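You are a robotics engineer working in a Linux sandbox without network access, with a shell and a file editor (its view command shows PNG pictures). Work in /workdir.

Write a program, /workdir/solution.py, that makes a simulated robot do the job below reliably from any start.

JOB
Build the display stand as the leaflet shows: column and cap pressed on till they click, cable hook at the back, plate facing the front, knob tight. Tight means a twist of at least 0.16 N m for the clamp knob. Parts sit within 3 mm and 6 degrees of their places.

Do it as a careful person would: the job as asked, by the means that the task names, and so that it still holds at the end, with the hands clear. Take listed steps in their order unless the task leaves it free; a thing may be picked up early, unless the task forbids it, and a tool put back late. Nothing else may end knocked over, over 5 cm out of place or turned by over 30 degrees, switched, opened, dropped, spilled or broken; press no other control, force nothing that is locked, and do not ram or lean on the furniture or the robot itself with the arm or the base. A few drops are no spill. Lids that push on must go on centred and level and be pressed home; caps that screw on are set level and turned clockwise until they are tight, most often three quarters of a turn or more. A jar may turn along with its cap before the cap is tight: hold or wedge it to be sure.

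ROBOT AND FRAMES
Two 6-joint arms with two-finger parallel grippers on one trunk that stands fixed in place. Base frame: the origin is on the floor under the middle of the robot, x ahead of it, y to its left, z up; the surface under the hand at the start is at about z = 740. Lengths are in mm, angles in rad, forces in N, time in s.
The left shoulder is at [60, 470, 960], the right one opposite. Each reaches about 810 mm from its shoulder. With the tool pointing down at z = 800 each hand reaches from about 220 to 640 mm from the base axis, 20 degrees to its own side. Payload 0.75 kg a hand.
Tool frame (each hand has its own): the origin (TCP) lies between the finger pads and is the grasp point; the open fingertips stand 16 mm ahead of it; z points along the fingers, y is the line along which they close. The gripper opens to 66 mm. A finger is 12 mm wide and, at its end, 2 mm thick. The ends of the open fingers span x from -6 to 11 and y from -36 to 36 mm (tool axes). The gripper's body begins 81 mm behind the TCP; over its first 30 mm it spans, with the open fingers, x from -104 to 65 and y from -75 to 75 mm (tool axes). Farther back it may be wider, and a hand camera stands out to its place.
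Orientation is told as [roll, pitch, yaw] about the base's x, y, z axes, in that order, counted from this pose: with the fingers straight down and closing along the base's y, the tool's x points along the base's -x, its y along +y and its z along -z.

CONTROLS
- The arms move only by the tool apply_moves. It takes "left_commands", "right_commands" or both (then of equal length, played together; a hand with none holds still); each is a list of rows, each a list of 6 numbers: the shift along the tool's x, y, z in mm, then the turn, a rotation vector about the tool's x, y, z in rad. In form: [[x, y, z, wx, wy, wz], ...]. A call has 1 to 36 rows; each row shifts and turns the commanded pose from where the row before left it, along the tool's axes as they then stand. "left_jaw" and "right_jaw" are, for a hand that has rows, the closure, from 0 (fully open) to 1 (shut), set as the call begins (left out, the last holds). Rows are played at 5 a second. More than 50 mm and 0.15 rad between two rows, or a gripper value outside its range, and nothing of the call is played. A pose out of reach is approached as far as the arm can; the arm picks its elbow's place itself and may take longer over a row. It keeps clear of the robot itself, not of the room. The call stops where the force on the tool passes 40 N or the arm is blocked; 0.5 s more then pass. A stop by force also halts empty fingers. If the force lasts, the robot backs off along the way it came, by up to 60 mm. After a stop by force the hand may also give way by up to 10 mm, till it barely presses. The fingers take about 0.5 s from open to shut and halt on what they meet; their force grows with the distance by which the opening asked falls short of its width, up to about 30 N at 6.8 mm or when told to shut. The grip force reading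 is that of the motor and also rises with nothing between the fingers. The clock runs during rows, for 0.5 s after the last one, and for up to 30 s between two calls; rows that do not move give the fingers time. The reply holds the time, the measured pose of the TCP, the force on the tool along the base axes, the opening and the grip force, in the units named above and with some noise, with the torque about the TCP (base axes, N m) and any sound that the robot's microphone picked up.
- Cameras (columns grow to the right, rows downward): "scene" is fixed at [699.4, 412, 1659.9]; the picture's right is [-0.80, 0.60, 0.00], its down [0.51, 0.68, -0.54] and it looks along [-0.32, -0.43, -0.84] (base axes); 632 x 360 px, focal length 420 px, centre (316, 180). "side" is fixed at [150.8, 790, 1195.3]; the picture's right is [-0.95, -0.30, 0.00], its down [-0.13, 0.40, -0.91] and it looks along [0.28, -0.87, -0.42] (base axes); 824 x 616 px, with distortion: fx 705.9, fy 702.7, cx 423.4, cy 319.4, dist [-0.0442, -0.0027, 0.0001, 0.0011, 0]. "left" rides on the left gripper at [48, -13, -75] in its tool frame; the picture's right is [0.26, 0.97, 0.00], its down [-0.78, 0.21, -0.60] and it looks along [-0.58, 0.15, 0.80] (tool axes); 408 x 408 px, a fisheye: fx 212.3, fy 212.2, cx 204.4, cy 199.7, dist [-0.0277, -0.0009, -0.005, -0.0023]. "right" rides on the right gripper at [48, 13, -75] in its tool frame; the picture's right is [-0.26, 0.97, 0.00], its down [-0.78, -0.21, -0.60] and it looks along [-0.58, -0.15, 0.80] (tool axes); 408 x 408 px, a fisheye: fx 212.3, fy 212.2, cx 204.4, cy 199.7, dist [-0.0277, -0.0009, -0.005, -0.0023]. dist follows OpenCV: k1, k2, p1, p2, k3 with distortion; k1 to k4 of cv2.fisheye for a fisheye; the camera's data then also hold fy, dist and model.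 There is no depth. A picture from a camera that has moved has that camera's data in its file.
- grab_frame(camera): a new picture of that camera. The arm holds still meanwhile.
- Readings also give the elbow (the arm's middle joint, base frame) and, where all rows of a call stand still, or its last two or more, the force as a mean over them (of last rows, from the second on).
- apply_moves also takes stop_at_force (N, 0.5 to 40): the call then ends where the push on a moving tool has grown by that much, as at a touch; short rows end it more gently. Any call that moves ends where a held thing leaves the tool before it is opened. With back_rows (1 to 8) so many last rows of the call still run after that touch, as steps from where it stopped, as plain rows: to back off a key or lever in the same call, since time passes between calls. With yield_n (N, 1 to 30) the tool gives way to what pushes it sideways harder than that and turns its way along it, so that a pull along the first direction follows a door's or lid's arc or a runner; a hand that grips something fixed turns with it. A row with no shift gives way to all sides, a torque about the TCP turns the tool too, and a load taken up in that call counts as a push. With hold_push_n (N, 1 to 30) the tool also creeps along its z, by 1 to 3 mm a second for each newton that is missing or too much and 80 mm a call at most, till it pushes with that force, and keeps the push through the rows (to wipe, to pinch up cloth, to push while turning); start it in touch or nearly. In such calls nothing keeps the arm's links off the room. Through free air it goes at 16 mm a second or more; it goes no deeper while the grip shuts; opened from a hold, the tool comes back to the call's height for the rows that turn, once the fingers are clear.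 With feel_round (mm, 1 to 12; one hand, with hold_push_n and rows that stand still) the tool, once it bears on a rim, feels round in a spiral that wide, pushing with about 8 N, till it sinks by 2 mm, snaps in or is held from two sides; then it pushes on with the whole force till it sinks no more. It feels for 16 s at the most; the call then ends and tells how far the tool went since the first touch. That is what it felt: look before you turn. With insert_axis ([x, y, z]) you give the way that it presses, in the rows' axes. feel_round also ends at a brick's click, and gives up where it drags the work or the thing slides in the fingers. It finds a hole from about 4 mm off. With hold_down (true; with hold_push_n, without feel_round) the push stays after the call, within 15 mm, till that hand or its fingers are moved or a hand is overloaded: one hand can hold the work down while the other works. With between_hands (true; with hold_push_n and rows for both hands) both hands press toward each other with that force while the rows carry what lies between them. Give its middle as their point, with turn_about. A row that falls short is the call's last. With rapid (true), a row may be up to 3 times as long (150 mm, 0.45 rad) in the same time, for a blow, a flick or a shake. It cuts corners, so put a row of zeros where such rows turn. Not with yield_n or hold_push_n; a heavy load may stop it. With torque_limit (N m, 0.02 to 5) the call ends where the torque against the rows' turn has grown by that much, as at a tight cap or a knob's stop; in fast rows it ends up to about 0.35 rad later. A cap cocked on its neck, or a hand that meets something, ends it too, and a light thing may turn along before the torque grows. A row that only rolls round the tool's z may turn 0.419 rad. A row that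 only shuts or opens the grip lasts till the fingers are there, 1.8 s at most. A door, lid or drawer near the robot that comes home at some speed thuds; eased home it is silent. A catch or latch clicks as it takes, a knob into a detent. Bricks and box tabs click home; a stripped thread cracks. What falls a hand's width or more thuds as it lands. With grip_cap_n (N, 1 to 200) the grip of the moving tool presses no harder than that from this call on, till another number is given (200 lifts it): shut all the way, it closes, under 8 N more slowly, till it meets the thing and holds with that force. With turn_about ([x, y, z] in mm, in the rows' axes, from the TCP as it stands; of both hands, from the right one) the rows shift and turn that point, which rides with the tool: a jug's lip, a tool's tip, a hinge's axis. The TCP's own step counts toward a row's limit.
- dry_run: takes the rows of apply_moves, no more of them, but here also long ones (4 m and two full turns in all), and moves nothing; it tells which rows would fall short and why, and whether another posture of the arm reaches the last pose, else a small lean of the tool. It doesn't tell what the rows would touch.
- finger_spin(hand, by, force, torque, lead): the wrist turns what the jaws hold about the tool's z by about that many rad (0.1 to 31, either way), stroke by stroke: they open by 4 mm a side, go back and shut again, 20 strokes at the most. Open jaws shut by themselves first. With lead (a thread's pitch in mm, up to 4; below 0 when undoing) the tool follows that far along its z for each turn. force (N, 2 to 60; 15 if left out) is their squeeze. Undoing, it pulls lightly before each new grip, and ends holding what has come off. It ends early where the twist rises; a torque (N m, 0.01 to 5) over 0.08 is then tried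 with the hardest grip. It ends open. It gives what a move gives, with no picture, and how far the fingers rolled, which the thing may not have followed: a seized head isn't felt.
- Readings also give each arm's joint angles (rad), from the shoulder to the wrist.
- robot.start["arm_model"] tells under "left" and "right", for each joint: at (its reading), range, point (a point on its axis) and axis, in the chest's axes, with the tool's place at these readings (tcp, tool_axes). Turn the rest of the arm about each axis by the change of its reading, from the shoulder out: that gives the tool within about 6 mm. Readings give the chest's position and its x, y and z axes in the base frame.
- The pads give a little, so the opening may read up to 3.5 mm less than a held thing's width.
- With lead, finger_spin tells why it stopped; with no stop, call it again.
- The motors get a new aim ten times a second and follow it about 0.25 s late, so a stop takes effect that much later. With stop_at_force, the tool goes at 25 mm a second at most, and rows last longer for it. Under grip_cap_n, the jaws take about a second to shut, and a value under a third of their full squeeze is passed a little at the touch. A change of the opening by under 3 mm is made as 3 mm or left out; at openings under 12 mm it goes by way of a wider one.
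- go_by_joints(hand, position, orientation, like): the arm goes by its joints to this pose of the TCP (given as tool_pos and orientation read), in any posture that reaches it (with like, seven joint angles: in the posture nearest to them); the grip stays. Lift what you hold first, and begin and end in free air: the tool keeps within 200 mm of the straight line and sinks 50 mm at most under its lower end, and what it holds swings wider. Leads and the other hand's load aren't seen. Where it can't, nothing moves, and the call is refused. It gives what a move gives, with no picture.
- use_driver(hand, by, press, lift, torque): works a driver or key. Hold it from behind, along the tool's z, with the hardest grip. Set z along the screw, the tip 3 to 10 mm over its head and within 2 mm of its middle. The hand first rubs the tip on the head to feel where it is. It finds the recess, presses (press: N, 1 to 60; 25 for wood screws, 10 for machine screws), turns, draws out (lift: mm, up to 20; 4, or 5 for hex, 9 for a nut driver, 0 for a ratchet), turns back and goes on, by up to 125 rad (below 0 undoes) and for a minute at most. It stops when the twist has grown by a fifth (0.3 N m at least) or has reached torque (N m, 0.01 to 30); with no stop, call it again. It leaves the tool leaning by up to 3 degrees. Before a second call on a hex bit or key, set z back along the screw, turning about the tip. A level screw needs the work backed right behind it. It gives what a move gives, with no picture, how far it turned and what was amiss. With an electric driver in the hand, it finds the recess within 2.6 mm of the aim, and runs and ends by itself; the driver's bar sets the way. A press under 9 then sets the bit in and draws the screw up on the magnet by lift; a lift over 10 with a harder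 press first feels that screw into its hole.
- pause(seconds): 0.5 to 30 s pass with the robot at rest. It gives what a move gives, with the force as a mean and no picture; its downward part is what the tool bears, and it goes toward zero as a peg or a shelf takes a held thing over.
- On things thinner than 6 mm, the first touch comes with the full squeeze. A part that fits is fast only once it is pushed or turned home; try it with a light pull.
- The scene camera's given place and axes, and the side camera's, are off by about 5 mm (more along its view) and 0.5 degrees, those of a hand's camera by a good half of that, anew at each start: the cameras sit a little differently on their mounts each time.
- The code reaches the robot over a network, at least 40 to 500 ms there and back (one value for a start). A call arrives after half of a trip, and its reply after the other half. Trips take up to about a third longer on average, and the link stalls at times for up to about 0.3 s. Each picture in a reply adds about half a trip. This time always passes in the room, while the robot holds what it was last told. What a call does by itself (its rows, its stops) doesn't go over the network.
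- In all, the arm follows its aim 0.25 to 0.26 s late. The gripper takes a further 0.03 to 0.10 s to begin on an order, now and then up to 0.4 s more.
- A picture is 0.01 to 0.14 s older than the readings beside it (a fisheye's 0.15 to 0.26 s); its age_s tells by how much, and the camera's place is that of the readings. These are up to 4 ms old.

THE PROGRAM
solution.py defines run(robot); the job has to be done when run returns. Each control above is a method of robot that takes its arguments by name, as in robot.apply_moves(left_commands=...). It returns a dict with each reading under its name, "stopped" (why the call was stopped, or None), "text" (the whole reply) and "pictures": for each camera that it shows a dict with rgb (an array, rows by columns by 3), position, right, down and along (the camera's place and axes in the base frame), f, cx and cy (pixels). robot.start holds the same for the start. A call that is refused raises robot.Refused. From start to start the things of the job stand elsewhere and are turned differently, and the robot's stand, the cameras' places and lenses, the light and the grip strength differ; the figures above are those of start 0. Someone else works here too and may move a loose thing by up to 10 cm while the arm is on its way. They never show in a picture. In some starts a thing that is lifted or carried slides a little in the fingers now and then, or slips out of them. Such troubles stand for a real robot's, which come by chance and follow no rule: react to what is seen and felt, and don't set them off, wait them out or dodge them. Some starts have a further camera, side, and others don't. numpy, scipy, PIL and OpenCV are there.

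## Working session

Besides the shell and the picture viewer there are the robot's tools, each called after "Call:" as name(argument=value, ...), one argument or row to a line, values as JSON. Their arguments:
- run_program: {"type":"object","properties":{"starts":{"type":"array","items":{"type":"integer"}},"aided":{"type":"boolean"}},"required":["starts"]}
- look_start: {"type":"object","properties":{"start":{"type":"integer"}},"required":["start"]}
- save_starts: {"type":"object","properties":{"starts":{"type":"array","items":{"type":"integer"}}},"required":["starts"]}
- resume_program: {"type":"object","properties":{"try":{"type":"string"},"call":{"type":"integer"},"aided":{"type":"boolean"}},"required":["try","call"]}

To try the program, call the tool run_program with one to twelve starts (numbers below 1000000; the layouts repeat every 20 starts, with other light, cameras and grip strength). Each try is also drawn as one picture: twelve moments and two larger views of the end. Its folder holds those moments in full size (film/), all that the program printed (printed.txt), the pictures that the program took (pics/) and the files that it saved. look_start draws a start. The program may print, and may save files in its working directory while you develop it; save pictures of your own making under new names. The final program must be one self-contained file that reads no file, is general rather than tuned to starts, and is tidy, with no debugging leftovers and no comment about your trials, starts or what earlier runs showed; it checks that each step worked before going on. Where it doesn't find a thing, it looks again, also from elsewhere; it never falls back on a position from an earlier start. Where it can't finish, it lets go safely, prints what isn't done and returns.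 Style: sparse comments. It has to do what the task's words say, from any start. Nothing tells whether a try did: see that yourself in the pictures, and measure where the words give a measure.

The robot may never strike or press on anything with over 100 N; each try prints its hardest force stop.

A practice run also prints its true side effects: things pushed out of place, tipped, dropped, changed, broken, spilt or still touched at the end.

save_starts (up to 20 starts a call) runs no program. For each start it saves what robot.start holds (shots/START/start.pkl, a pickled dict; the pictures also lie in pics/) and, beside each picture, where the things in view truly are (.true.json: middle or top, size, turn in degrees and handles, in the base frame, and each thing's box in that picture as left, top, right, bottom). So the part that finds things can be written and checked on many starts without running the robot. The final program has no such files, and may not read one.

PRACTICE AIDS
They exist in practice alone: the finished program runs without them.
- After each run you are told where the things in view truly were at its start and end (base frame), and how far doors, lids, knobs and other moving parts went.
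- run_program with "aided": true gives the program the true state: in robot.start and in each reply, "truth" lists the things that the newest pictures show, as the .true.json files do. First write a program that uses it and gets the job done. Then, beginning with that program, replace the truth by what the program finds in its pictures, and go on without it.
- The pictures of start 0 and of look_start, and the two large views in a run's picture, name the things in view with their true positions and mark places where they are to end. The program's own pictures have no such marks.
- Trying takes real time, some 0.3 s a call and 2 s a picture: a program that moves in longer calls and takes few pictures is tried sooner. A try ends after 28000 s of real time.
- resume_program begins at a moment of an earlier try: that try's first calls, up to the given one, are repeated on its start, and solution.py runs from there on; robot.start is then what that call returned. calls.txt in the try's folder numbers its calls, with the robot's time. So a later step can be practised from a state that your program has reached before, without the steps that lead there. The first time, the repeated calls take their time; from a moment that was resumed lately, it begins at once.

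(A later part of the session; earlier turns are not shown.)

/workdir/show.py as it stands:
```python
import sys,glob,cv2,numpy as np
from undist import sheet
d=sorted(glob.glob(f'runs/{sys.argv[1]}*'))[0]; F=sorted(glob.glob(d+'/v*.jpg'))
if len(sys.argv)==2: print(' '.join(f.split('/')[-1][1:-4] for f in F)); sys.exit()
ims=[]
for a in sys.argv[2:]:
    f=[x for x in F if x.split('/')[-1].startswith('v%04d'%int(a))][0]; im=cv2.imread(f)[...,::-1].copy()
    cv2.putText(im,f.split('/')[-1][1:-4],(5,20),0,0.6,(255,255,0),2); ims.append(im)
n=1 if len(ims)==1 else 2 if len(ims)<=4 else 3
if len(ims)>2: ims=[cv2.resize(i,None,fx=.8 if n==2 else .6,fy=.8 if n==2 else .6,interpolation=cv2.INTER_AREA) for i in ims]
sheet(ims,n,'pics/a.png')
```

```bash
cd /workdir; echo "=========== 3"; grep -v " learn " runs/025_start3/printed.txt | awk '/== washer/{f=1} f' | grep -v "anchor True" | head -70 | cut -c1-190; echo "=========== 2"; grep -v " learn " runs/025_start2/printed.txt | awk '/== spacer/{f=1} f' | grep -v "anchor True" | head -60 | cut -c1-190;  echo "=========== 7"; grep -v " learn " runs/025_start7/printed.txt | awk '/== spacer/{f=1} f' | grep -v "anchor True" | head -50 | cut -c1-190
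```

```text
=========== 3
[190] == washer real 2200 sim 454
[190]   reach right washer at (541.2,-322.6,753.8 y-176.3 t3.7) tilt 11 q [ 0.33  0.71  1.55 -0.13  0.74  0.29] true[535.0, -325.0, 758.0] y-180 t0 mine[ 541. -323.  756.]
[192]     refit washer 0.67 moved [-0.4 -0.1 0.3 -0.0 -0.2 0.0]
[194]     refit washer 0.56 moved [-0.2 0.3 -0.0 0.3 -0.3 -0.0]
[195]     settle 1.2 in 1 calls [0.6 0.9 -0.1 -0.4 0.4 0.1]
[199]     settle 3.3 in 3 calls [-2.4 1.8 -3.1 -0.8 -0.6 0.3]
[200]     grip 0 -> 23.0
[202]     refit washer 0.64 moved [-0.1 -0.5 0.2 -0.8 -2.6 -0.8]
[202]   picked width 23.0 off [3.5 0.6 2.7 -0.5 3.0 -0.2]
[202] == washer real 2271 sim 478
[202]   install washer right low 18 entry 45 tilt 10
[204]     refit washer 0.70 moved [0.2 -0.2 0.2 -0.6 -0.1 -0.6]
[204]     refit foot 0.93 moved [-0.0 0.3 0.0 -0.0 0.0 -0.2]
[204]      on seat [0.4 9.8 59.5 0.8 0.0 -1.9]
[207]     settle 2.5 in 3 calls [-1.4 -1.7 0.5 0.6 -0.5 0.0]
[208]     refit washer 0.67 moved [0.1 -0.1 0.2 -0.2 -0.2 -0.2]
[208]     refit foot 0.93 moved [-0.4 0.4 -0.0 0.0 0.0 -0.0]
[208]      on seat [-1.4 2.9 52.7 0.4 0.3 -0.3]
[209]     settle 1.2 in 1 calls [-0.5 -0.4 0.8 1.1 -0.4 0.1]
[210]    >> heard: thud
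Trouble: the washer slipped out of the fingers.
[211]    >> heard: thud
[213]     grip 18 -> 18.2
[213]     withdraw right
[214] == washer real 2353 sim 504
[214]   seek washer
[214] == washer real 2353 sim 504
[216]     refit foot 0.95 moved [0.2 -0.5 -0.1 0.0 -0.0 0.1]
[216]     seen on post washer 0.00 (70.0,0.0,34.2 y0.0 t0.0) true[186.0, 96.0, 48.0] y-268 t180 mine[414. -46. 901.]
[219]     refit foot 0.89 moved [0.5 0.1 -0.0 -0.0 0.0 -0.1]
[219]     seen on post washer 0.00 (70.0,0.0,34.2 y0.0 t0.0) true[186.0, 96.0, 48.0] y-268 t180 mine[414. -45. 901.]
[221]     refit foot 0.90 moved [-0.1 0.0 -0.1 -0.0 -0.0 0.0]
[221]     seen on post washer 0.00 (70.0,0.0,34.2 y0.0 t0.0) true[186.0, 96.0, 48.0] y-268 t180 mine[414. -45. 901.]
Trouble: the washer is not on its post.
[221] == washer real 2421 sim 527
[221]   seek washer
[245]   find ['washer'] 12 views; missing ['washer']
[245]   find ['washer'] 12 views; missing []
[245] == washer real 2578 sim 575
[245]   reach right washer at (309.3,-26.2,761.0 y71.7 t83.1) tilt 25 q [ 1.23  0.76  1.49 -0.57  0.9   1.21] true[186.0, 96.0, 48.0] y-268 t180 mine[307. -27. 761.]
[247]     refit washer 0.35 moved [-5.4 -10.4 6.6 1.9 -2.1 0.2]
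Trouble: the washer is not where it was.
[247]   find_again washer
[249]     refit washer 0.38 moved [-0.7 -7.7 3.6 -3.8 0.5 -0.3]
[249] == washer real 2637 sim 593
[249]   reach left washer at (304.4,-47.4,759.3 y78.4 t85.1) tilt 20 q [ 1.25  0.87  1.23 -0.39  0.86  1.77] true[186.0, 96.0, 48.0] y-268 t180 mine[302. -48. 760.]
[252]     refit washer 0.33 moved [0.4 7.2 -2.5 3.5 -1.6 0.3]
Trouble: the washer is not where it was.
[252]   find_again washer
[254]     refit washer 0.37 moved [1.5 -4.0 3.5 -9.7 -2.2 0.5]
[254] == washer real 2694 sim 610
[254]   reach right washer at (303.1,-44.2,760.6 y98.0 t90.0) tilt 25 q [ 1.22  0.76  1.5  -0.55  0.97  1.32] true[186.0, 96.0, 48.0] y-268 t180 mine[301. -45. 761.]
[257]     refit washer 0.38 moved [0.2 1.1 1.0 -3.4 0.7 0.0]
[259]     refit washer 0.37 moved [0.5 2.6 -0.9 -0.5 0.1 -0.0]
[259]     settle 2.1 in 0 calls [-0.9 -2.1 -0.9 0.2 -0.7 -0.3]
[263]    >> stopped in row 3 (right hand): the force on the tool passed its limit at 43 N (the readings are from after the stop); the commanded pose is now the measured one
[263]     settle 8.5 in 3 calls [-2.0 -0.1 -14.8 0.3 -0.5 -0.0]
Trouble: the fingers did not get round the washer.
[265]     grip 48 -> 46.2
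[265]     withdraw right
[266] == washer real 2817 sim 639
[266]   reach left washer at (302.6,-40.5,760.6 y94.1 t90.0) tilt 25 q [ 1.26  0.81  1.37 -0.51  0.72  1.73] true[186.0, 96.0, 48.0] y-268 t180 mine[300. -41. 761.]
[269]     refit washer 0.34 moved [0.1 0.4 -0.0 -0.2 0.0 0.0]
Trouble: the washer is not where it was.
[269]   find_again washer
[271]     refit washer 0.37 moved [0.0 -0.1 -0.2 -0.3 0.1 0.0]
[271] == washer real 2870 sim 654
[271]   reach right washer at (302.9,-40.1,760.7 y93.6 t90.0) tilt 29 q [ 1.14  0.59  1.89 -0.79  0.3   1.79] true[186.0, 96.0, 48.0] y-268 t180 mine[300. -40. 761.]
[274]     refit washer 0.38 moved [-0.1 -0.2 0.0 -0.1 0.0 0.0]
[276]     refit washer 0.35 moved [0.1 0.3 -0.6 0.0 0.0 -0.0]
=========== 2
[177] == spacer real 1992 sim 392
[177]   reach left spacer at (389.6,246.8,740.0 y-163.2 t0.0) tilt 52 q [ 0.34  0.98  1.26  0.48  1.68 -2.66] true[392.0, 251.0, 757.0] y-163 t0 mine[390. 247. 757.]
[180]     refit spacer 0.63 moved [1.8 0.1 -0.4 -0.0 0.2 -0.9]
[182]     refit spacer 0.62 moved [-0.1 0.5 0.1 0.0 -0.1 0.6]
[182]     settle 1.6 in 0 calls [0.6 0.9 -1.1 0.6 0.1 0.6]
[183]     settle 1.7 in 0 calls [-0.4 1.4 -1.2 -0.2 0.2 0.4]
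[184]     grip 0 -> 44.0
[185]    >> stopped in row 8 (left hand): the held thing left the tool; the commanded pose is now the measured one
Trouble: the spacer slipped out of the fingers.
[186] == spacer real 2061 sim 417
[186]   seek spacer
[186] == spacer real 2061 sim 417
[189]     refit foot 0.93 moved [0.0 0.1 0.0 0.1 0.0 -0.0]
[189]     seen on post spacer 0.00 (0.0,0.0,33.8 y0.0 t0.0) true[293.0, 194.0, 762.0] y-17 t9 mine[487. -96. 813.]
[191]     refit foot 0.94 moved [-0.3 -0.6 0.1 0.0 0.0 0.0]
[191]     seen on post spacer 0.00 (0.0,0.0,33.8 y0.0 t0.0) true[293.0, 194.0, 762.0] y-17 t9 mine[487. -96. 814.]
[193]     refit foot 0.93 moved [0.6 0.9 -0.1 0.0 -0.0 -0.1]
[193]     seen on post spacer 0.42 (0.1,0.0,165.4 y0.1 t1.3) true[293.0, 194.0, 762.0] y-17 t9 mine[487. -97. 945.]
[193]   push_home spacer
[193]   reach right spacer at (486.8,-96.7,927.5 y-161.8 t1.3) tilt 14 q [ 0.76  0.61  1.03 -0.08  1.25  0.49] true[293.0, 194.0, 762.0] y-17 t9 mine[487. -97. 945.]
[195]     refit foot 0.92 moved [-0.1 0.1 0.1 0.0 0.0 0.1]
[197]     refit foot 0.94 moved [0.0 -0.3 0.1 -0.0 0.0 0.1]
[197]     settle 1.8 in 0 calls [-1.8 0.5 -0.8 -0.1 -0.1 0.2]
[198]     settle 0.7 in 0 calls [0.4 0.5 0.9 0.1 -0.1 -0.0]
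[199]     grip 0 -> 35.5
Trouble: the fingers did not shut on the spacer.
[201]     grip 50 -> 49.4
[201]     withdraw right
[202] == spacer real 2188 sim 462
[204]     refit foot 0.93 moved [0.1 0.1 -0.0 -0.0 -0.0 -0.1]
[204]     seen on post spacer 0.42 (0.3,-0.1,33.7 y0.1 t0.4) true[293.0, 194.0, 762.0] y-17 t9 mine[486. -97. 813.]
The spacer is on.
[204] == spacer real 2196 sim 464
[204]   reach left spacer at (291.4,185.5,746.0 y-107.7 t12.9) tilt 46 q [0.66 0.84 1.48 0.36 1.54 0.12] true[293.0, 194.0, 762.0] y-17 t9 mine[290. 189. 763.]
[207]     refit spacer 0.59 moved [-1.5 -0.6 1.0 -0.9 1.5 1.1]
[209]     refit spacer 0.58 moved [-1.4 -0.8 -0.8 -0.7 1.6 -0.7]
[210]     settle 1.4 in 1 calls [0.7 0.9 0.6 -0.2 0.2 -0.1]
[211]     settle 1.3 in 0 calls [0.4 1.2 0.1 -0.3 -0.0 -0.2]
[212]     grip 0 -> 44.0
[214]     refit spacer 0.58 moved [-0.3 -0.2 0.4 -1.0 0.6 -0.4]
[214]   picked width 44.0 off [-0.3 0.0 -0.4 -0.6 1.0 -0.2]
[214] == spacer real 2238 sim 485
[214]   install spacer left low 18 entry 131 tilt 51
[216]     refit spacer 0.57 moved [0.0 -0.0 0.3 -0.0 -0.1 -0.0]
[216]     refit foot 0.90 moved [-0.1 -0.3 -0.0 0.0 -0.0 0.1]
[216]      on seat [-0.9 0.9 139.5 1.2 -0.2 -0.4]
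[218]     settle 1.0 in 2 calls [-0.9 -0.5 0.0 0.2 -0.3 0.1]
[220]     refit spacer 0.50 moved [-0.0 -0.0 -0.8 0.1 -0.0 0.0]
[220]      on seat [0.0 -0.8 122.6 -0.2 -0.4 -0.1]
[223]     grip 58 -> 58.0
[223]     withdraw left
[224] == spacer real 2310 sim 510
[227]     refit foot 0.94 moved [0.0 0.2 -0.0 0.0 -0.0 -0.1]
[227]     seen on post spacer 0.45 (0.0,0.1,190.5 y0.1 t0.5) true[491.0, -91.0, 813.0] y-251 t0 mine[487. -97. 970.]
[227]   push_home spacer
[227]   reach right spacer at (486.8,-96.5,952.6 y-161.6 t0.5) tilt 15 q [ 0.77  0.59  0.97 -0.09  1.31  0.48] true[491.0, -91.0, 813.0] y-251 t0 mine[487. -97. 970.]
[229]     refit foot 0.92 moved [-0.1 0.3 -0.0 -0.0 0.0 -0.1]
[231]     refit foot 0.92 moved [-0.6 -0.5 -0.0 0.0 -0.0 0.0]
[231]     settle 2.2 in 0 calls [-1.6 -1.6 -0.7 -0.2 0.0 0.1]
[232]     settle 0.9 in 0 calls [0.8 -0.0 -0.2 -0.1 0.1 -0.2]
=========== 7
[153] == spacer real 1638 sim 343
[153]   reach left spacer at (469.6,208.2,744.1 y-170.0 t10.6) tilt 27 q [ 0.71  0.98  1.03 -0.33  1.48  2.52] true[473.0, 207.0, 761.0] y-81 t11 mine[469. 211. 761.]
[156]     refit spacer 0.66 moved [-0.3 -0.6 -0.5 0.0 -0.0 0.1]
[158]     refit spacer 0.51 moved [-0.1 -0.6 -0.3 0.1 0.2 -0.4]
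[159]     settle 1.1 in 1 calls [0.8 0.2 2.0 -0.3 0.1 -0.0]
[160]     settle 0.4 in 0 calls [-0.0 -0.3 0.6 -0.1 0.1 -0.1]
[161]     grip 0 -> 44.1
[162]    >> stopped in row 7 (left hand): the held thing left the tool; the commanded pose is now the measured one
Trouble: the spacer slipped out of the fingers.
[163] == spacer real 1725 sim 369
[163]   seek spacer
[163] == spacer real 1725 sim 369
[166]     refit foot 0.85 moved [-0.1 -0.1 -0.1 0.1 -0.0 0.0]
[166]     seen on post spacer 0.00 (0.0,0.0,33.8 y0.0 t0.0) true[470.0, 209.0, 761.0] y-80 t10 mine[494. -54. 814.]
[168]     refit foot 0.87 moved [-0.5 -0.0 0.1 -0.0 0.0 -0.0]
[168]     seen on post spacer 0.00 (0.0,0.0,33.8 y0.0 t0.0) true[470.0, 209.0, 761.0] y-80 t10 mine[494. -54. 814.]
[170]     refit foot 0.84 moved [0.5 0.1 -0.2 0.0 -0.0 -0.0]
[170]     seen on post spacer 0.00 (0.0,0.0,33.8 y0.0 t0.0) true[470.0, 209.0, 761.0] y-80 t10 mine[494. -54. 813.]
Trouble: the spacer is not on its post.
[170] == spacer real 1818 sim 394
[170]   seek spacer
[195]   find ['spacer'] 12 views; missing []
[195] == spacer real 1976 sim 448
[195]   reach left spacer at (330.5,173.5,745.4 y-147.6 t9.6) tilt 39 q [ 0.55  0.66  1.79  0.7   1.05 -2.58] true[331.0, 172.0, 763.0] y31 t10 mine[328. 174. 763.]
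[197]     refit spacer 0.65 moved [0.3 -0.2 -0.3 -0.1 -0.1 0.3]
[199]     refit spacer 0.56 moved [0.2 0.1 -0.1 -0.1 0.1 -0.5]
[199]     settle 1.4 in 0 calls [0.5 0.8 -1.1 -0.2 0.1 -0.1]
[201]     settle 0.8 in 1 calls [0.7 -0.6 -0.0 0.0 0.0 -0.1]
[202]     grip 0 -> 44.1
[204]     refit spacer 0.55 moved [-0.2 0.1 -0.0 0.0 1.3 1.0]
[204]   picked width 44.1 off [-1.0 0.1 0.3 -0.7 1.3 -0.6]
[204] == spacer real 2051 sim 470
[204]   install spacer left low 24 entry 166 tilt 46
[206]     refit spacer 0.62 moved [-0.9 0.1 -0.1 0.1 0.3 -0.1]
[206]     refit foot 0.86 moved [0.0 -0.1 -0.0 -0.0 -0.0 0.1]
[206]      on seat [-5.7 3.4 174.6 0.2 1.6 0.2]
[207]     settle 0.8 in 1 calls [0.2 0.2 0.9 -0.3 -0.1 0.1]
[208]     refit spacer 0.61 moved [0.3 0.0 0.0 0.0 -0.1 0.1]
[208]     refit foot 0.82 moved [-0.0 0.1 0.0 0.0 -0.0 -0.0]
[208]      on seat [0.4 0.1 173.2 0.2 -0.2 0.1]
[208]     settle 0.6 in 0 calls [0.6 0.0 0.8 -0.2 -0.2 0.1]
[209]     feel
[210]    >> the left tool went since the first touch: [0.0, 1.7, -20.1]
[210]    >> stopped in row 2 (left hand): it sank and bears again, or is held from two sides; the commanded pose is now the measured one
[211]     refit spacer 0.69 moved [-2.8 0.1 -1.0 0.3 8.6 -0.0]
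[211]      on seat [-1.8 0.4 142.6 -0.1 7.4 0.4]
[213]     refit spacer 0.71 moved [0.0 -0.0 0.3 -0.1 -0.2 0.2]
[213]     refit foot 0.83 moved [-0.1 -0.8 0.0 0.0 -0.0 0.4]
[213]      on seat [-1.0 -0.0 177.7 -0.4 7.3 0.5]
[215]     settle 1.2 in 2 calls [-0.7 -0.8 -0.0 -0.0 -0.7 -0.2]
```

```bash
cd /workdir; awk '/^\[190\] == washer/{f=1} /^\[211\]/{f=0} f' runs/025_start3/printed.txt | cut -c1-200; sed -n 190,212p runs/025_start3/calls.txt | cut -c1-160; python3 show.py 025_start3 194 202 208
```

```text
[190] == washer real 2200 sim 454
[190]   reach right washer at (541.2,-322.6,753.8 y-176.3 t3.7) tilt 11 q [ 0.33  0.71  1.55 -0.13  0.74  0.29] true[535.0, -325.0, 758.0] y-180 t0 mine[ 541. -323.  756.]
[191]         learn r short [ -1.  -8.  14. -20.   1.  11.] side [-1.  1.  1. -1. -1. -1.] bias [ 0. -1.  2.  3. 15.  4.] lag [5. 9. 8. 3. 2. 3.]
[192]     refit washer 0.67 moved [-0.4 -0.1 0.3 -0.0 -0.2 0.0]
[193]         learn r short [ -0.  -5.  12. -20.  -9.   6.] side [-1.  1. -1. -1. -1.  1.] bias [-0. -4.  9. -8. 11.  7.] lag [5. 9. 7. 3. 2. 3.]
[194]     refit washer 0.56 moved [-0.2 0.3 -0.0 0.3 -0.3 -0.0]
[195]         learn r short [  2.  -1.   3. -14.  -5.  10.] side [ 1. -1.  1. -1.  1.  1.] bias [  1.  -5.  10. -14.   9.  10.] lag [5. 9. 7. 3. 2. 3.]
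[195]     settle 1.2 in 1 calls [0.6 0.9 -0.1 -0.4 0.4 0.1]
[197]         learn r short [-3.  5.  4. -3. -4. -1.] side [-1.   1.   1.  -0.5 -1.  -1. ] bias [ -1.  -2.  12. -14.   8.  10.] lag [5. 9. 7. 3. 2. 3.]
[198]         learn r short [ -1.   6.   3. -10.  -3.   2.] side [ 0.6  1.   1.  -1.  -1.   1. ] bias [ -1.  -0.  14. -17.   7.  10.] lag [ 5. 10.  8.  3.  2.  3.]
[199]         learn r short [-2.  5.  4. -5. -1.  3.] side [-1.  1.  1. -1. -1. -1.] bias [ -2.   1.  15. -18.   7.  11.] lag [ 5. 10.  8.  3.  2.  3.]
[199]     settle 3.3 in 3 calls [-2.4 1.8 -3.1 -0.8 -0.6 0.3]
[200]     grip 0 -> 23.0
[201]         learn r short [ -0. -10. -12.  -1.   4.  -4.] side [ 0.1 -1.  -1.   1.   1.  -1. ] bias [ -2.  -4.   8. -19.   9.  10.] lag [ 5. 11.  9.  3.  2.  3.]
[202]     refit washer 0.64 moved [-0.1 -0.5 0.2 -0.8 -2.6 -0.8]
[202]   picked width 23.0 off [3.5 0.6 2.7 -0.5 3.0 -0.2]
[202] == washer real 2271 sim 478
[202]   install washer right low 18 entry 45 tilt 10
[203]         learn r short [  5.   8. -17.  20.   6. -16.] side [-1.   1.   1.   0.6 -1.  -1. ] bias [  2.   3.  -6. -19.  13.   2.] lag [ 5. 11.  8.  3.  2.  3.]
[204]     refit washer 0.70 moved [0.2 -0.2 0.2 -0.6 -0.1 -0.6]
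[204]     refit foot 0.93 moved [-0.0 0.3 0.0 -0.0 0.0 -0.2]
[204]      on seat [0.4 9.8 59.5 0.8 0.0 -1.9]
[205]         learn r short [-0. -0.  3. 20. -0. -8.] side [ 1.  1.  1.  1. -1. -1.] bias [ 2.  3. -4. -8. 12. -1.] lag [ 5. 11.  8.  3.  2.  3.]
[206]         learn r short [-0. -1. -3. 19. -3. -2.] side [-0.5 -0.1  1.   1.  -0.8 -1. ] bias [ 2.  3. -5. -1. 12. -2.] lag [ 5. 11.  8.  3.  2.  3.]
[207]         learn r short [-1.  1. -4. 12.  9. -3.] side [-0.6 -1.  -1.   1.  -1.  -1. ] bias [ 2.  3. -7.  2. 16. -3.] lag [ 5. 11.  9.  3.  2.  3.]
[207]     settle 2.5 in 3 calls [-1.4 -1.7 0.5 0.6 -0.5 0.0]
[208]     refit washer 0.67 moved [0.1 -0.1 0.2 -0.2 -0.2 -0.2]
[208]     refit foot 0.93 moved [-0.4 0.4 -0.0 0.0 0.0 -0.0]
[208]      on seat [-1.4 2.9 52.7 0.4 0.3 -0.3]
[209]         learn r short [-3. -4.  5. 12. -2. -3.] side [ 1. -1.  1. -1. -1.  1.] bias [ 0.  1. -5.  5. 15. -3.] lag [ 5. 12.  9.  3.  2.  3.]
[209]     settle 1.2 in 1 calls [-0.5 -0.4 0.8 1.1 -0.4 0.1]
[210]    >> heard: thud
Trouble: the washer slipped out of the fingers.
190 454.2 s grab_frame
191 463.1 s apply_moves
192 463.4 s grab_frame
193 466.2 s apply_moves
194 466.4 s grab_frame
195 468.5 s apply_moves
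196 470.4 s apply_moves
197 471.6 s apply_moves
198 472.9 s apply_moves
199 474.2 s apply_moves
200 475.7 s apply_moves
201 478.0 s apply_moves
202 478.2 s grab_frame
203 485.3 s apply_moves
204 485.5 s grab_frame
205 488.7 s apply_moves
206 490.1 s apply_moves
207 491.4 s apply_moves
208 491.6 s grab_frame
209 494.9 s apply_moves
210 496.9 s apply_moves
211 498.2 s apply_moves
212 499.1 s apply_moves
```

View /workdir/pics/a.png

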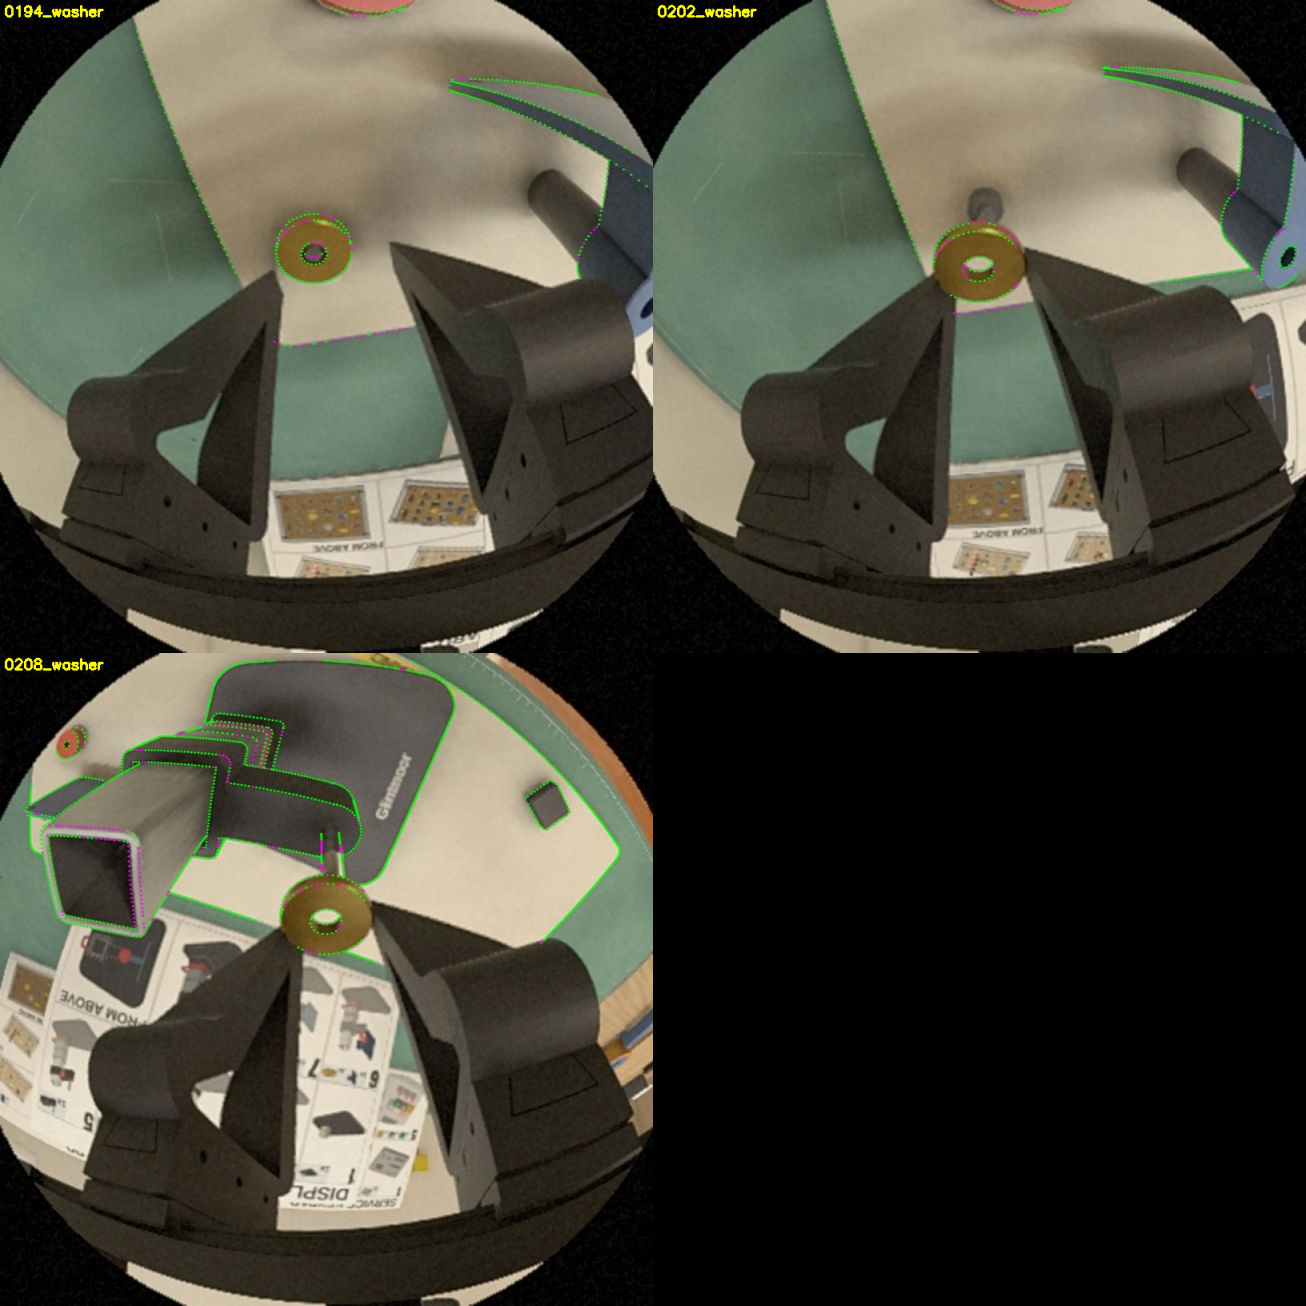

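```bash
cd /workdir; for s in 5 7 13 14 16; do echo "=========== $s"; grep -v " learn " runs/025_start$s/printed.txt | awk '/== washer/{f=1} /== cap/{f=0} f' | grep -E "reach|picked|install|on seat|feel|went since|Trouble|seen on|refit (washer|plate)" | cut -c1-170; done
```

```text
=========== 5
[240]   reach right washer at (527.2,-314.4,753.8 y-168.4 t1.4) tilt 8 q [ 0.31  0.69  1.56  0.05  0.77 -0.47] true[527.0, -315.0, 758.0] y-181 t0 mine[ 527. -314.  756.]
[243]     refit washer 0.58 moved [-0.7 -0.5 0.5 0.2 -0.6 0.0]
[245]     refit washer 0.52 moved [-0.2 -0.3 0.2 -0.2 0.3 -0.0]
[249]     refit washer 0.67 moved [-0.5 -0.1 0.7 0.2 0.3 0.6]
[249]   picked width 24.8 off [1.7 -0.2 -0.7 0.2 -0.1 -0.7]
[249]   install washer right low 0 entry 45 tilt 6
[251]     refit washer 0.74 moved [-0.1 -0.0 -0.1 0.0 0.1 0.2]
[251]      on seat [0.5 2.2 63.6 1.4 0.4 -0.4]
[256]     refit washer 0.61 moved [0.1 0.1 0.6 -1.1 2.1 -0.0]
[256]      on seat [0.1 -0.7 37.1 -0.7 2.0 -0.3]
[262]     seen on post washer 0.63 (70.1,-0.0,34.3 y-0.0 t0.1) true[415.0, -54.0, 902.0] y-161 t2 mine[414. -53. 901.]
[262]   reach right plate at (524.2,-218.9,786.2 y179.1 t3.1) tilt 4 q [ 0.51  0.83  1.11 -0.02  1.28 -2.6 ] true[506.0, -219.0, 799.0] y-181 t3 mine[ 506. -219.  798.]
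[264]     refit plate 0.53 moved [0.1 0.1 0.1 -0.1 0.0 0.0]
[266]     refit plate 0.42 moved [-0.1 0.2 0.2 0.0 0.0 0.0]
[270]     refit plate 0.53 moved [0.9 0.1 -0.7 0.4 -0.8 0.1]
[270]   picked width 25.3 off [0.3 -0.1 0.0 -0.4 -0.7 -0.0]
[270]   install plate right low 0 entry 40 tilt 5
[272]     refit plate 0.54 moved [0.1 -0.0 -0.1 0.0 0.1 0.2]
[272]      on seat [-4.1 1.7 57.4 0.1 -0.1 0.4]
[276]     refit plate 0.53 moved [-0.1 -0.0 0.0 -0.0 0.3 0.1]
[276]      on seat [-0.1 -0.0 28.1 0.0 0.5 -0.0]
[282]     seen on post plate 0.66 (69.7,-0.0,39.4 y8.6 t3.9) true[428.0, -43.0, 916.0] y40 t5 mine[428. -42. 916.]
=========== 7
[275]   reach right washer at (590.2,-420.4,753.8 y-177.4 t9.6) tilt 10 q [ 0.1   0.77  1.4  -0.04  0.83  0.04] true[585.0, -425.0, 758.0] y-180 t0 mine[ 590. -420.  756.
[277]     refit washer 0.60 moved [-0.7 0.0 -0.0 0.3 -0.4 0.0]
[279]     refit washer 0.51 moved [-0.4 0.1 -0.1 -0.1 -0.5 0.0]
[283]     refit washer 0.66 moved [0.2 0.2 0.9 -0.0 -4.5 0.0]
[283]   picked width 24.9 off [0.4 -0.3 -0.0 0.0 4.3 0.0]
[283]   install washer right low 0 entry 45 tilt 6
[285]     refit washer 0.55 moved [0.1 -0.0 0.2 -0.2 -0.7 0.0]
[285]      on seat [-0.3 1.7 62.1 0.1 -0.4 -1.3]
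[289]     refit washer 0.58 moved [-0.0 0.0 0.2 -0.1 -0.5 0.0]
[289]      on seat [-2.5 1.5 51.5 0.2 -0.1 0.2]
[294]     refit washer 0.64 moved [0.2 -0.0 0.1 -0.0 -0.2 -0.0]
[294]      on seat [-0.7 -0.0 35.8 0.6 -0.2 0.6]
[300]     seen on post washer 0.73 (70.1,0.2,34.3 y0.0 t0.3) true[435.0, -96.0, 902.0] y-150 t2 mine[435. -93. 901.]
[300]   reach right plate at (584.1,-324.8,786.5 y-179.2 t3.4) tilt 11 q [ 0.3   0.72  1.33 -0.11  0.94  0.31] true[562.0, -330.0, 799.0] y-180 t3 mine[ 565. -325.  798.]
[302]     refit plate 0.73 moved [0.1 -0.1 0.0 0.0 -0.1 0.1]
[304]     refit plate 0.72 moved [-0.1 0.1 0.2 0.0 0.0 -0.0]
[310]     refit plate 0.69 moved [0.2 -0.1 0.6 0.4 -0.4 0.1]
[310]   picked width 25.2 off [0.1 0.1 -0.8 0.4 0.3 -0.1]
[310]   install plate right low 0 entry 40 tilt 9
[312]     refit plate 0.68 moved [-0.0 -0.1 0.2 -0.1 0.1 0.0]
[312]      on seat [0.9 1.2 53.8 -0.3 -0.1 -0.5]
[316]     refit plate 0.65 moved [-0.0 -0.0 0.0 -0.1 0.1 0.0]
[316]      on seat [-1.9 3.7 47.9 0.3 0.4 -0.4]
[320]     feel
[321]    >> the right tool went since the first touch: [-3.4, -2.3, -19.2]
[322]     refit plate 0.65 moved [0.3 -0.0 0.1 -0.1 -0.8 0.0]
[322]      on seat [-0.3 -0.1 21.2 1.0 0.9 0.2]
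[329]     seen on post plate 0.65 (69.7,-0.2,39.4 y8.6 t3.8) true[421.0, -106.0, 916.0] y-139 t5 mine[ 421. -104.  915.]
=========== 13
[231]   reach right washer at (636.5,-325.0,752.5 y-176.7 t2.0) tilt 10 q [ 0.28  0.99  0.96 -0.12  1.05  0.2 ] true[627.0, -327.0, 758.0] y-178 t0 mine[ 636. -325.  755.
[234]     refit washer 0.62 moved [0.2 -0.3 0.4 0.0 -0.6 0.0]
[236]     refit washer 0.63 moved [-0.3 -0.1 0.2 -0.0 -0.8 0.0]
[240]     refit washer 0.56 moved [4.7 1.2 5.3 1.1 -5.6 1.2]
[240]   picked width 24.6 off [0.7 -1.3 -6.6 1.0 5.5 -1.5]
[240]   install washer right low 6 entry 45 tilt 12
[242]     refit washer 0.57 moved [-0.1 0.1 -0.3 0.2 0.1 0.3]
[242]      on seat [-0.2 2.4 63.0 1.0 -0.1 0.3]
[247]     refit washer 0.75 moved [1.0 0.9 0.4 0.0 -16.4 1.0]
[247]      on seat [0.4 -0.9 39.0 0.3 -15.9 0.4]
[249]     refit washer 0.76 moved [-0.1 0.1 -0.3 0.4 1.3 0.2]
[249]      on seat [-1.4 -1.2 57.8 0.1 -14.6 0.6]
Trouble: the washer has swung round in the fingers.
[251]   install washer right low 24 entry 45 tilt 27
[253]     refit washer 0.76 moved [-0.2 0.1 -0.1 0.1 0.5 0.1]
[253]      on seat [2.8 -2.1 60.8 -0.2 0.2 0.2]
[256]     refit washer 0.73 moved [-0.1 0.0 -0.1 -0.0 0.2 -0.0]
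[256]      on seat [0.5 -0.5 33.9 -0.1 0.2 0.2]
[262]     seen on post washer 0.72 (70.1,-0.1,34.2 y-0.0 t0.2) true[458.0, -90.0, 902.0] y-160 t2 mine[465. -87. 902.]
[262]   reach right plate at (627.8,-229.0,786.1 y-178.4 t3.2) tilt 18 q [ 0.47  0.91  0.99 -0.25  0.98  0.47] true[602.0, -233.0, 799.0] y-178 t3 mine[ 609. -230.  798.]
[264]     refit plate 0.74 moved [-0.1 0.0 0.3 0.0 0.0 0.1]
[266]     refit plate 0.75 moved [0.1 -0.0 0.4 0.0 0.0 -0.0]
[272]     refit plate 0.66 moved [0.7 1.4 -0.6 0.6 -2.2 0.3]
[272]   picked width 25.4 off [-1.6 -1.5 -2.0 0.5 2.1 -0.4]
[274]     refit plate 0.66 moved [-0.3 0.3 0.2 -0.2 2.6 0.5]
[280]   reach right plate at (478.2,-279.2,754.4 y135.1 t29.5) tilt 37 q [ 0.22  0.89  1.27  0.44  1.43 -2.37] true[460.0, -278.0, 818.0] y-225 t27 mine[ 472. -273.  775.
[282]     refit plate 0.72 moved [0.1 0.3 -0.2 0.0 0.0 0.0]
[284]     refit plate 0.73 moved [0.1 0.2 -0.0 -0.0 -0.0 -0.0]
[288]     refit plate 0.38 moved [-4.4 -0.4 5.3 -0.1 7.2 -1.5]
[288]   picked width 25.4 off [3.1 -0.5 -4.5 0.3 7.3 1.6]
[288]   install plate right low 0 entry 40 tilt 13
[290]     refit plate 0.46 moved [0.0 -0.1 0.1 0.1 -0.0 0.1]
[290]      on seat [-3.2 -3.7 59.3 -0.1 -0.1 -0.5]
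[294]     feel
[295]    >> the right tool went since the first touch: [-4.4, -1.8, -1.5]
[297]     refit plate 0.79 moved [-3.9 -0.7 0.3 -0.4 40.3 4.1]
[297]      on seat [2.6 0.5 56.0 -0.4 39.0 5.2]
Trouble: the plate has swung round in the fingers.
[301]     refit plate 0.65 moved [-0.4 0.0 -0.0 -0.2 3.2 1.9]
[301]      on seat [-59.7 -192.8 -64.9 90.3 56.3 -81.8]
[306]   reach right plate at (484.2,-288.4,796.2 y103.0 t90.0) tilt 60 q [-0.01  0.73  1.79  1.13  1.18  0.67] true[479.0, -304.0, 821.0] y-90 t94 mine[ 484. -301.  778.]
[308]     refit plate 0.83 moved [0.0 -0.6 0.3 0.2 0.0 -0.0]
[310]     refit plate 0.76 moved [-0.1 0.0 -0.0 -0.2 -0.0 0.0]
[317]     refit plate 0.55 moved [-1.5 -0.9 0.6 -0.1 0.5 -0.5]
[317]      on seat [-66.9 -192.6 -62.9 87.4 56.4 -85.8]
[317]   picked width 25.4 off [0.2 -0.9 -0.9 0.3 0.5 0.4]
[317]   install plate right low 12 entry 40 tilt 30
[319]     refit plate 0.77 moved [0.1 -0.8 -0.1 0.3 0.1 0.7]
[319]      on seat [2.6 -9.2 56.4 -0.3 -0.4 0.3]
[322]     refit plate 0.82 moved [0.1 -0.2 -0.1 0.1 -0.0 0.1]
[322]      on seat [-0.8 -0.7 48.2 -0.1 0.1 0.1]
[324]     refit plate 0.85 moved [-0.4 -0.3 -0.1 -0.2 3.5 0.1]
[324]      on seat [-0.2 0.1 29.0 -0.2 3.3 -0.2]
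[332]     seen on post plate 0.78 (69.9,-0.1,39.2 y9.6 t3.9) true[474.0, -83.0, 916.0] y24 t5 mine[482. -80. 916.]
=========== 14
[337]   reach right washer at (635.0,-324.2,754.3 y-176.0 t8.9) tilt 15 q [ 0.19  0.92  1.1   0.21  0.9  -1.02] true[635.0, -325.0, 758.0] y-180 t0 mine[ 635. -324.  757.
[339]     refit washer 0.59 moved [-1.5 -1.1 -0.5 0.5 -0.6 -0.1]
[341]     refit washer 0.56 moved [2.4 0.0 0.3 0.6 -3.2 0.3]
[347]     refit washer 0.71 moved [0.5 0.9 0.1 1.6 -1.4 -2.1]
[347]   picked width 23.1 off [1.7 -0.1 1.6 -0.1 2.3 1.8]
[347]   install washer right low 0 entry 45 tilt 10
[349]     refit washer 0.74 moved [0.2 0.3 0.4 0.3 -0.7 -2.0]
[349]      on seat [-5.7 4.5 66.6 -0.3 -0.2 -2.1]
[353]     refit washer 0.75 moved [0.1 0.1 0.2 0.1 -0.5 -1.4]
[353]      on seat [-2.7 0.2 52.6 -0.0 0.4 -1.4]
[355]     feel
[356]    >> the right tool went since the first touch: [0.5, 0.3, -43.7]
[357]     refit washer 0.74 moved [0.2 0.4 -0.1 -0.1 0.1 0.1]
[357]      on seat [-0.1 -1.2 -0.5 -1.3 0.6 0.7]
[363]     seen on post washer 0.73 (69.7,0.2,34.2 y0.0 t0.1) true[467.0, -102.0, 903.0] y-212 t1 mine[ 467. -101.  902.]
[363]   reach right plate at (629.9,-229.1,786.3 y-179.9 t3.2) tilt 18 q [ 0.43  0.92  0.96 -0.12  0.98  0.5 ] true[612.0, -230.0, 799.0] y-180 t3 mine[ 611. -229.  798.]
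[365]     refit plate 0.74 moved [0.0 -0.1 0.3 0.0 0.1 0.1]
[367]     refit plate 0.75 moved [0.2 0.1 0.3 0.0 0.1 -0.0]
[373]     refit plate 0.79 moved [-0.0 0.1 -0.3 0.7 -0.9 0.5]
[373]   picked width 25.3 off [-0.6 0.1 0.2 0.6 0.8 -0.8]
[373]   install plate right low 0 entry 40 tilt 17
[375]     refit plate 0.71 moved [-1.2 -0.1 -0.2 -0.2 4.0 0.7]
[375]      on seat [-0.1 -0.6 55.2 -0.6 4.4 1.0]
[380]     refit plate 0.71 moved [-0.0 -0.1 0.0 -0.1 0.1 0.1]
[380]      on seat [-0.8 1.6 31.6 -0.3 0.0 0.1]
[386]     seen on post plate 0.70 (69.9,0.0,39.4 y10.0 t3.6) true[456.0, -87.0, 916.0] y-230 t5 mine[455. -86. 916.]
=========== 16
[215]   reach right washer at (529.5,-328.5,754.0 y179.3 t2.6) tilt 3 q [0.27 0.74 1.45 0.06 0.92 1.29] true[535.0, -325.0, 758.0] y-180 t0 mine[ 530. -329.  756.]
[217]     refit washer 0.68 moved [-0.0 0.1 0.1 0.9 0.1 0.0]
[219]     refit washer 0.61 moved [0.2 -0.1 0.2 0.8 0.3 -0.0]
[225]     refit washer 0.56 moved [0.2 -0.2 0.4 0.1 0.0 -0.0]
[225]   picked width 23.1 off [-0.2 -0.2 -0.1 0.1 -0.2 -0.1]
[225]   install washer right low 6 entry 45 tilt 2
[227]     refit washer 0.65 moved [0.1 -0.2 0.2 0.5 0.3 -0.0]
[227]      on seat [4.3 5.6 59.1 0.4 -0.5 -1.3]
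[231]     refit washer 0.65 moved [-0.0 0.1 0.1 0.1 0.1 0.0]
[231]      on seat [0.5 1.2 52.8 0.9 -0.1 -0.3]
[236]     refit washer 0.52 moved [0.1 -0.2 0.0 0.2 0.1 -0.0]
[236]      on seat [-0.4 -0.1 35.8 0.7 0.6 0.3]
[243]     seen on post washer 0.70 (70.2,-0.1,34.3 y-0.0 t0.4) true[408.0, -47.0, 902.0] y-88 t2 mine[404. -48. 902.]
[243]   reach right plate at (525.7,-233.1,785.9 y179.7 t3.2) tilt 4 q [ 0.47  0.79  1.18  0.04  1.2  -2.7 ] true[512.0, -230.0, 799.0] y-180 t3 mine[ 507. -233.  798.]
[246]     refit plate 0.59 moved [-0.1 -0.1 0.3 -0.1 0.0 0.1]
[248]     refit plate 0.47 moved [1.1 0.4 0.5 0.1 -0.1 -0.0]
[253]     refit plate 0.56 moved [-0.6 -0.3 -1.1 -0.6 -2.0 1.2]
[253]   picked width 25.3 off [1.7 0.0 1.4 0.4 -2.0 -1.3]
[253]   install plate right low 0 entry 40 tilt 4
[255]     refit plate 0.53 moved [-0.3 -0.0 0.1 0.0 0.3 0.3]
[255]      on seat [-4.3 -1.7 57.9 -0.6 -0.1 -0.1]
[260]     refit plate 0.53 moved [-0.2 -0.0 0.1 0.0 0.2 0.1]
[260]      on seat [0.2 -0.0 30.1 -0.4 0.3 -0.1]
[266]     seen on post plate 0.72 (69.9,-0.1,39.6 y8.6 t3.7) true[416.0, -30.0, 916.0] y64 t5 mine[413. -32. 916.]
```

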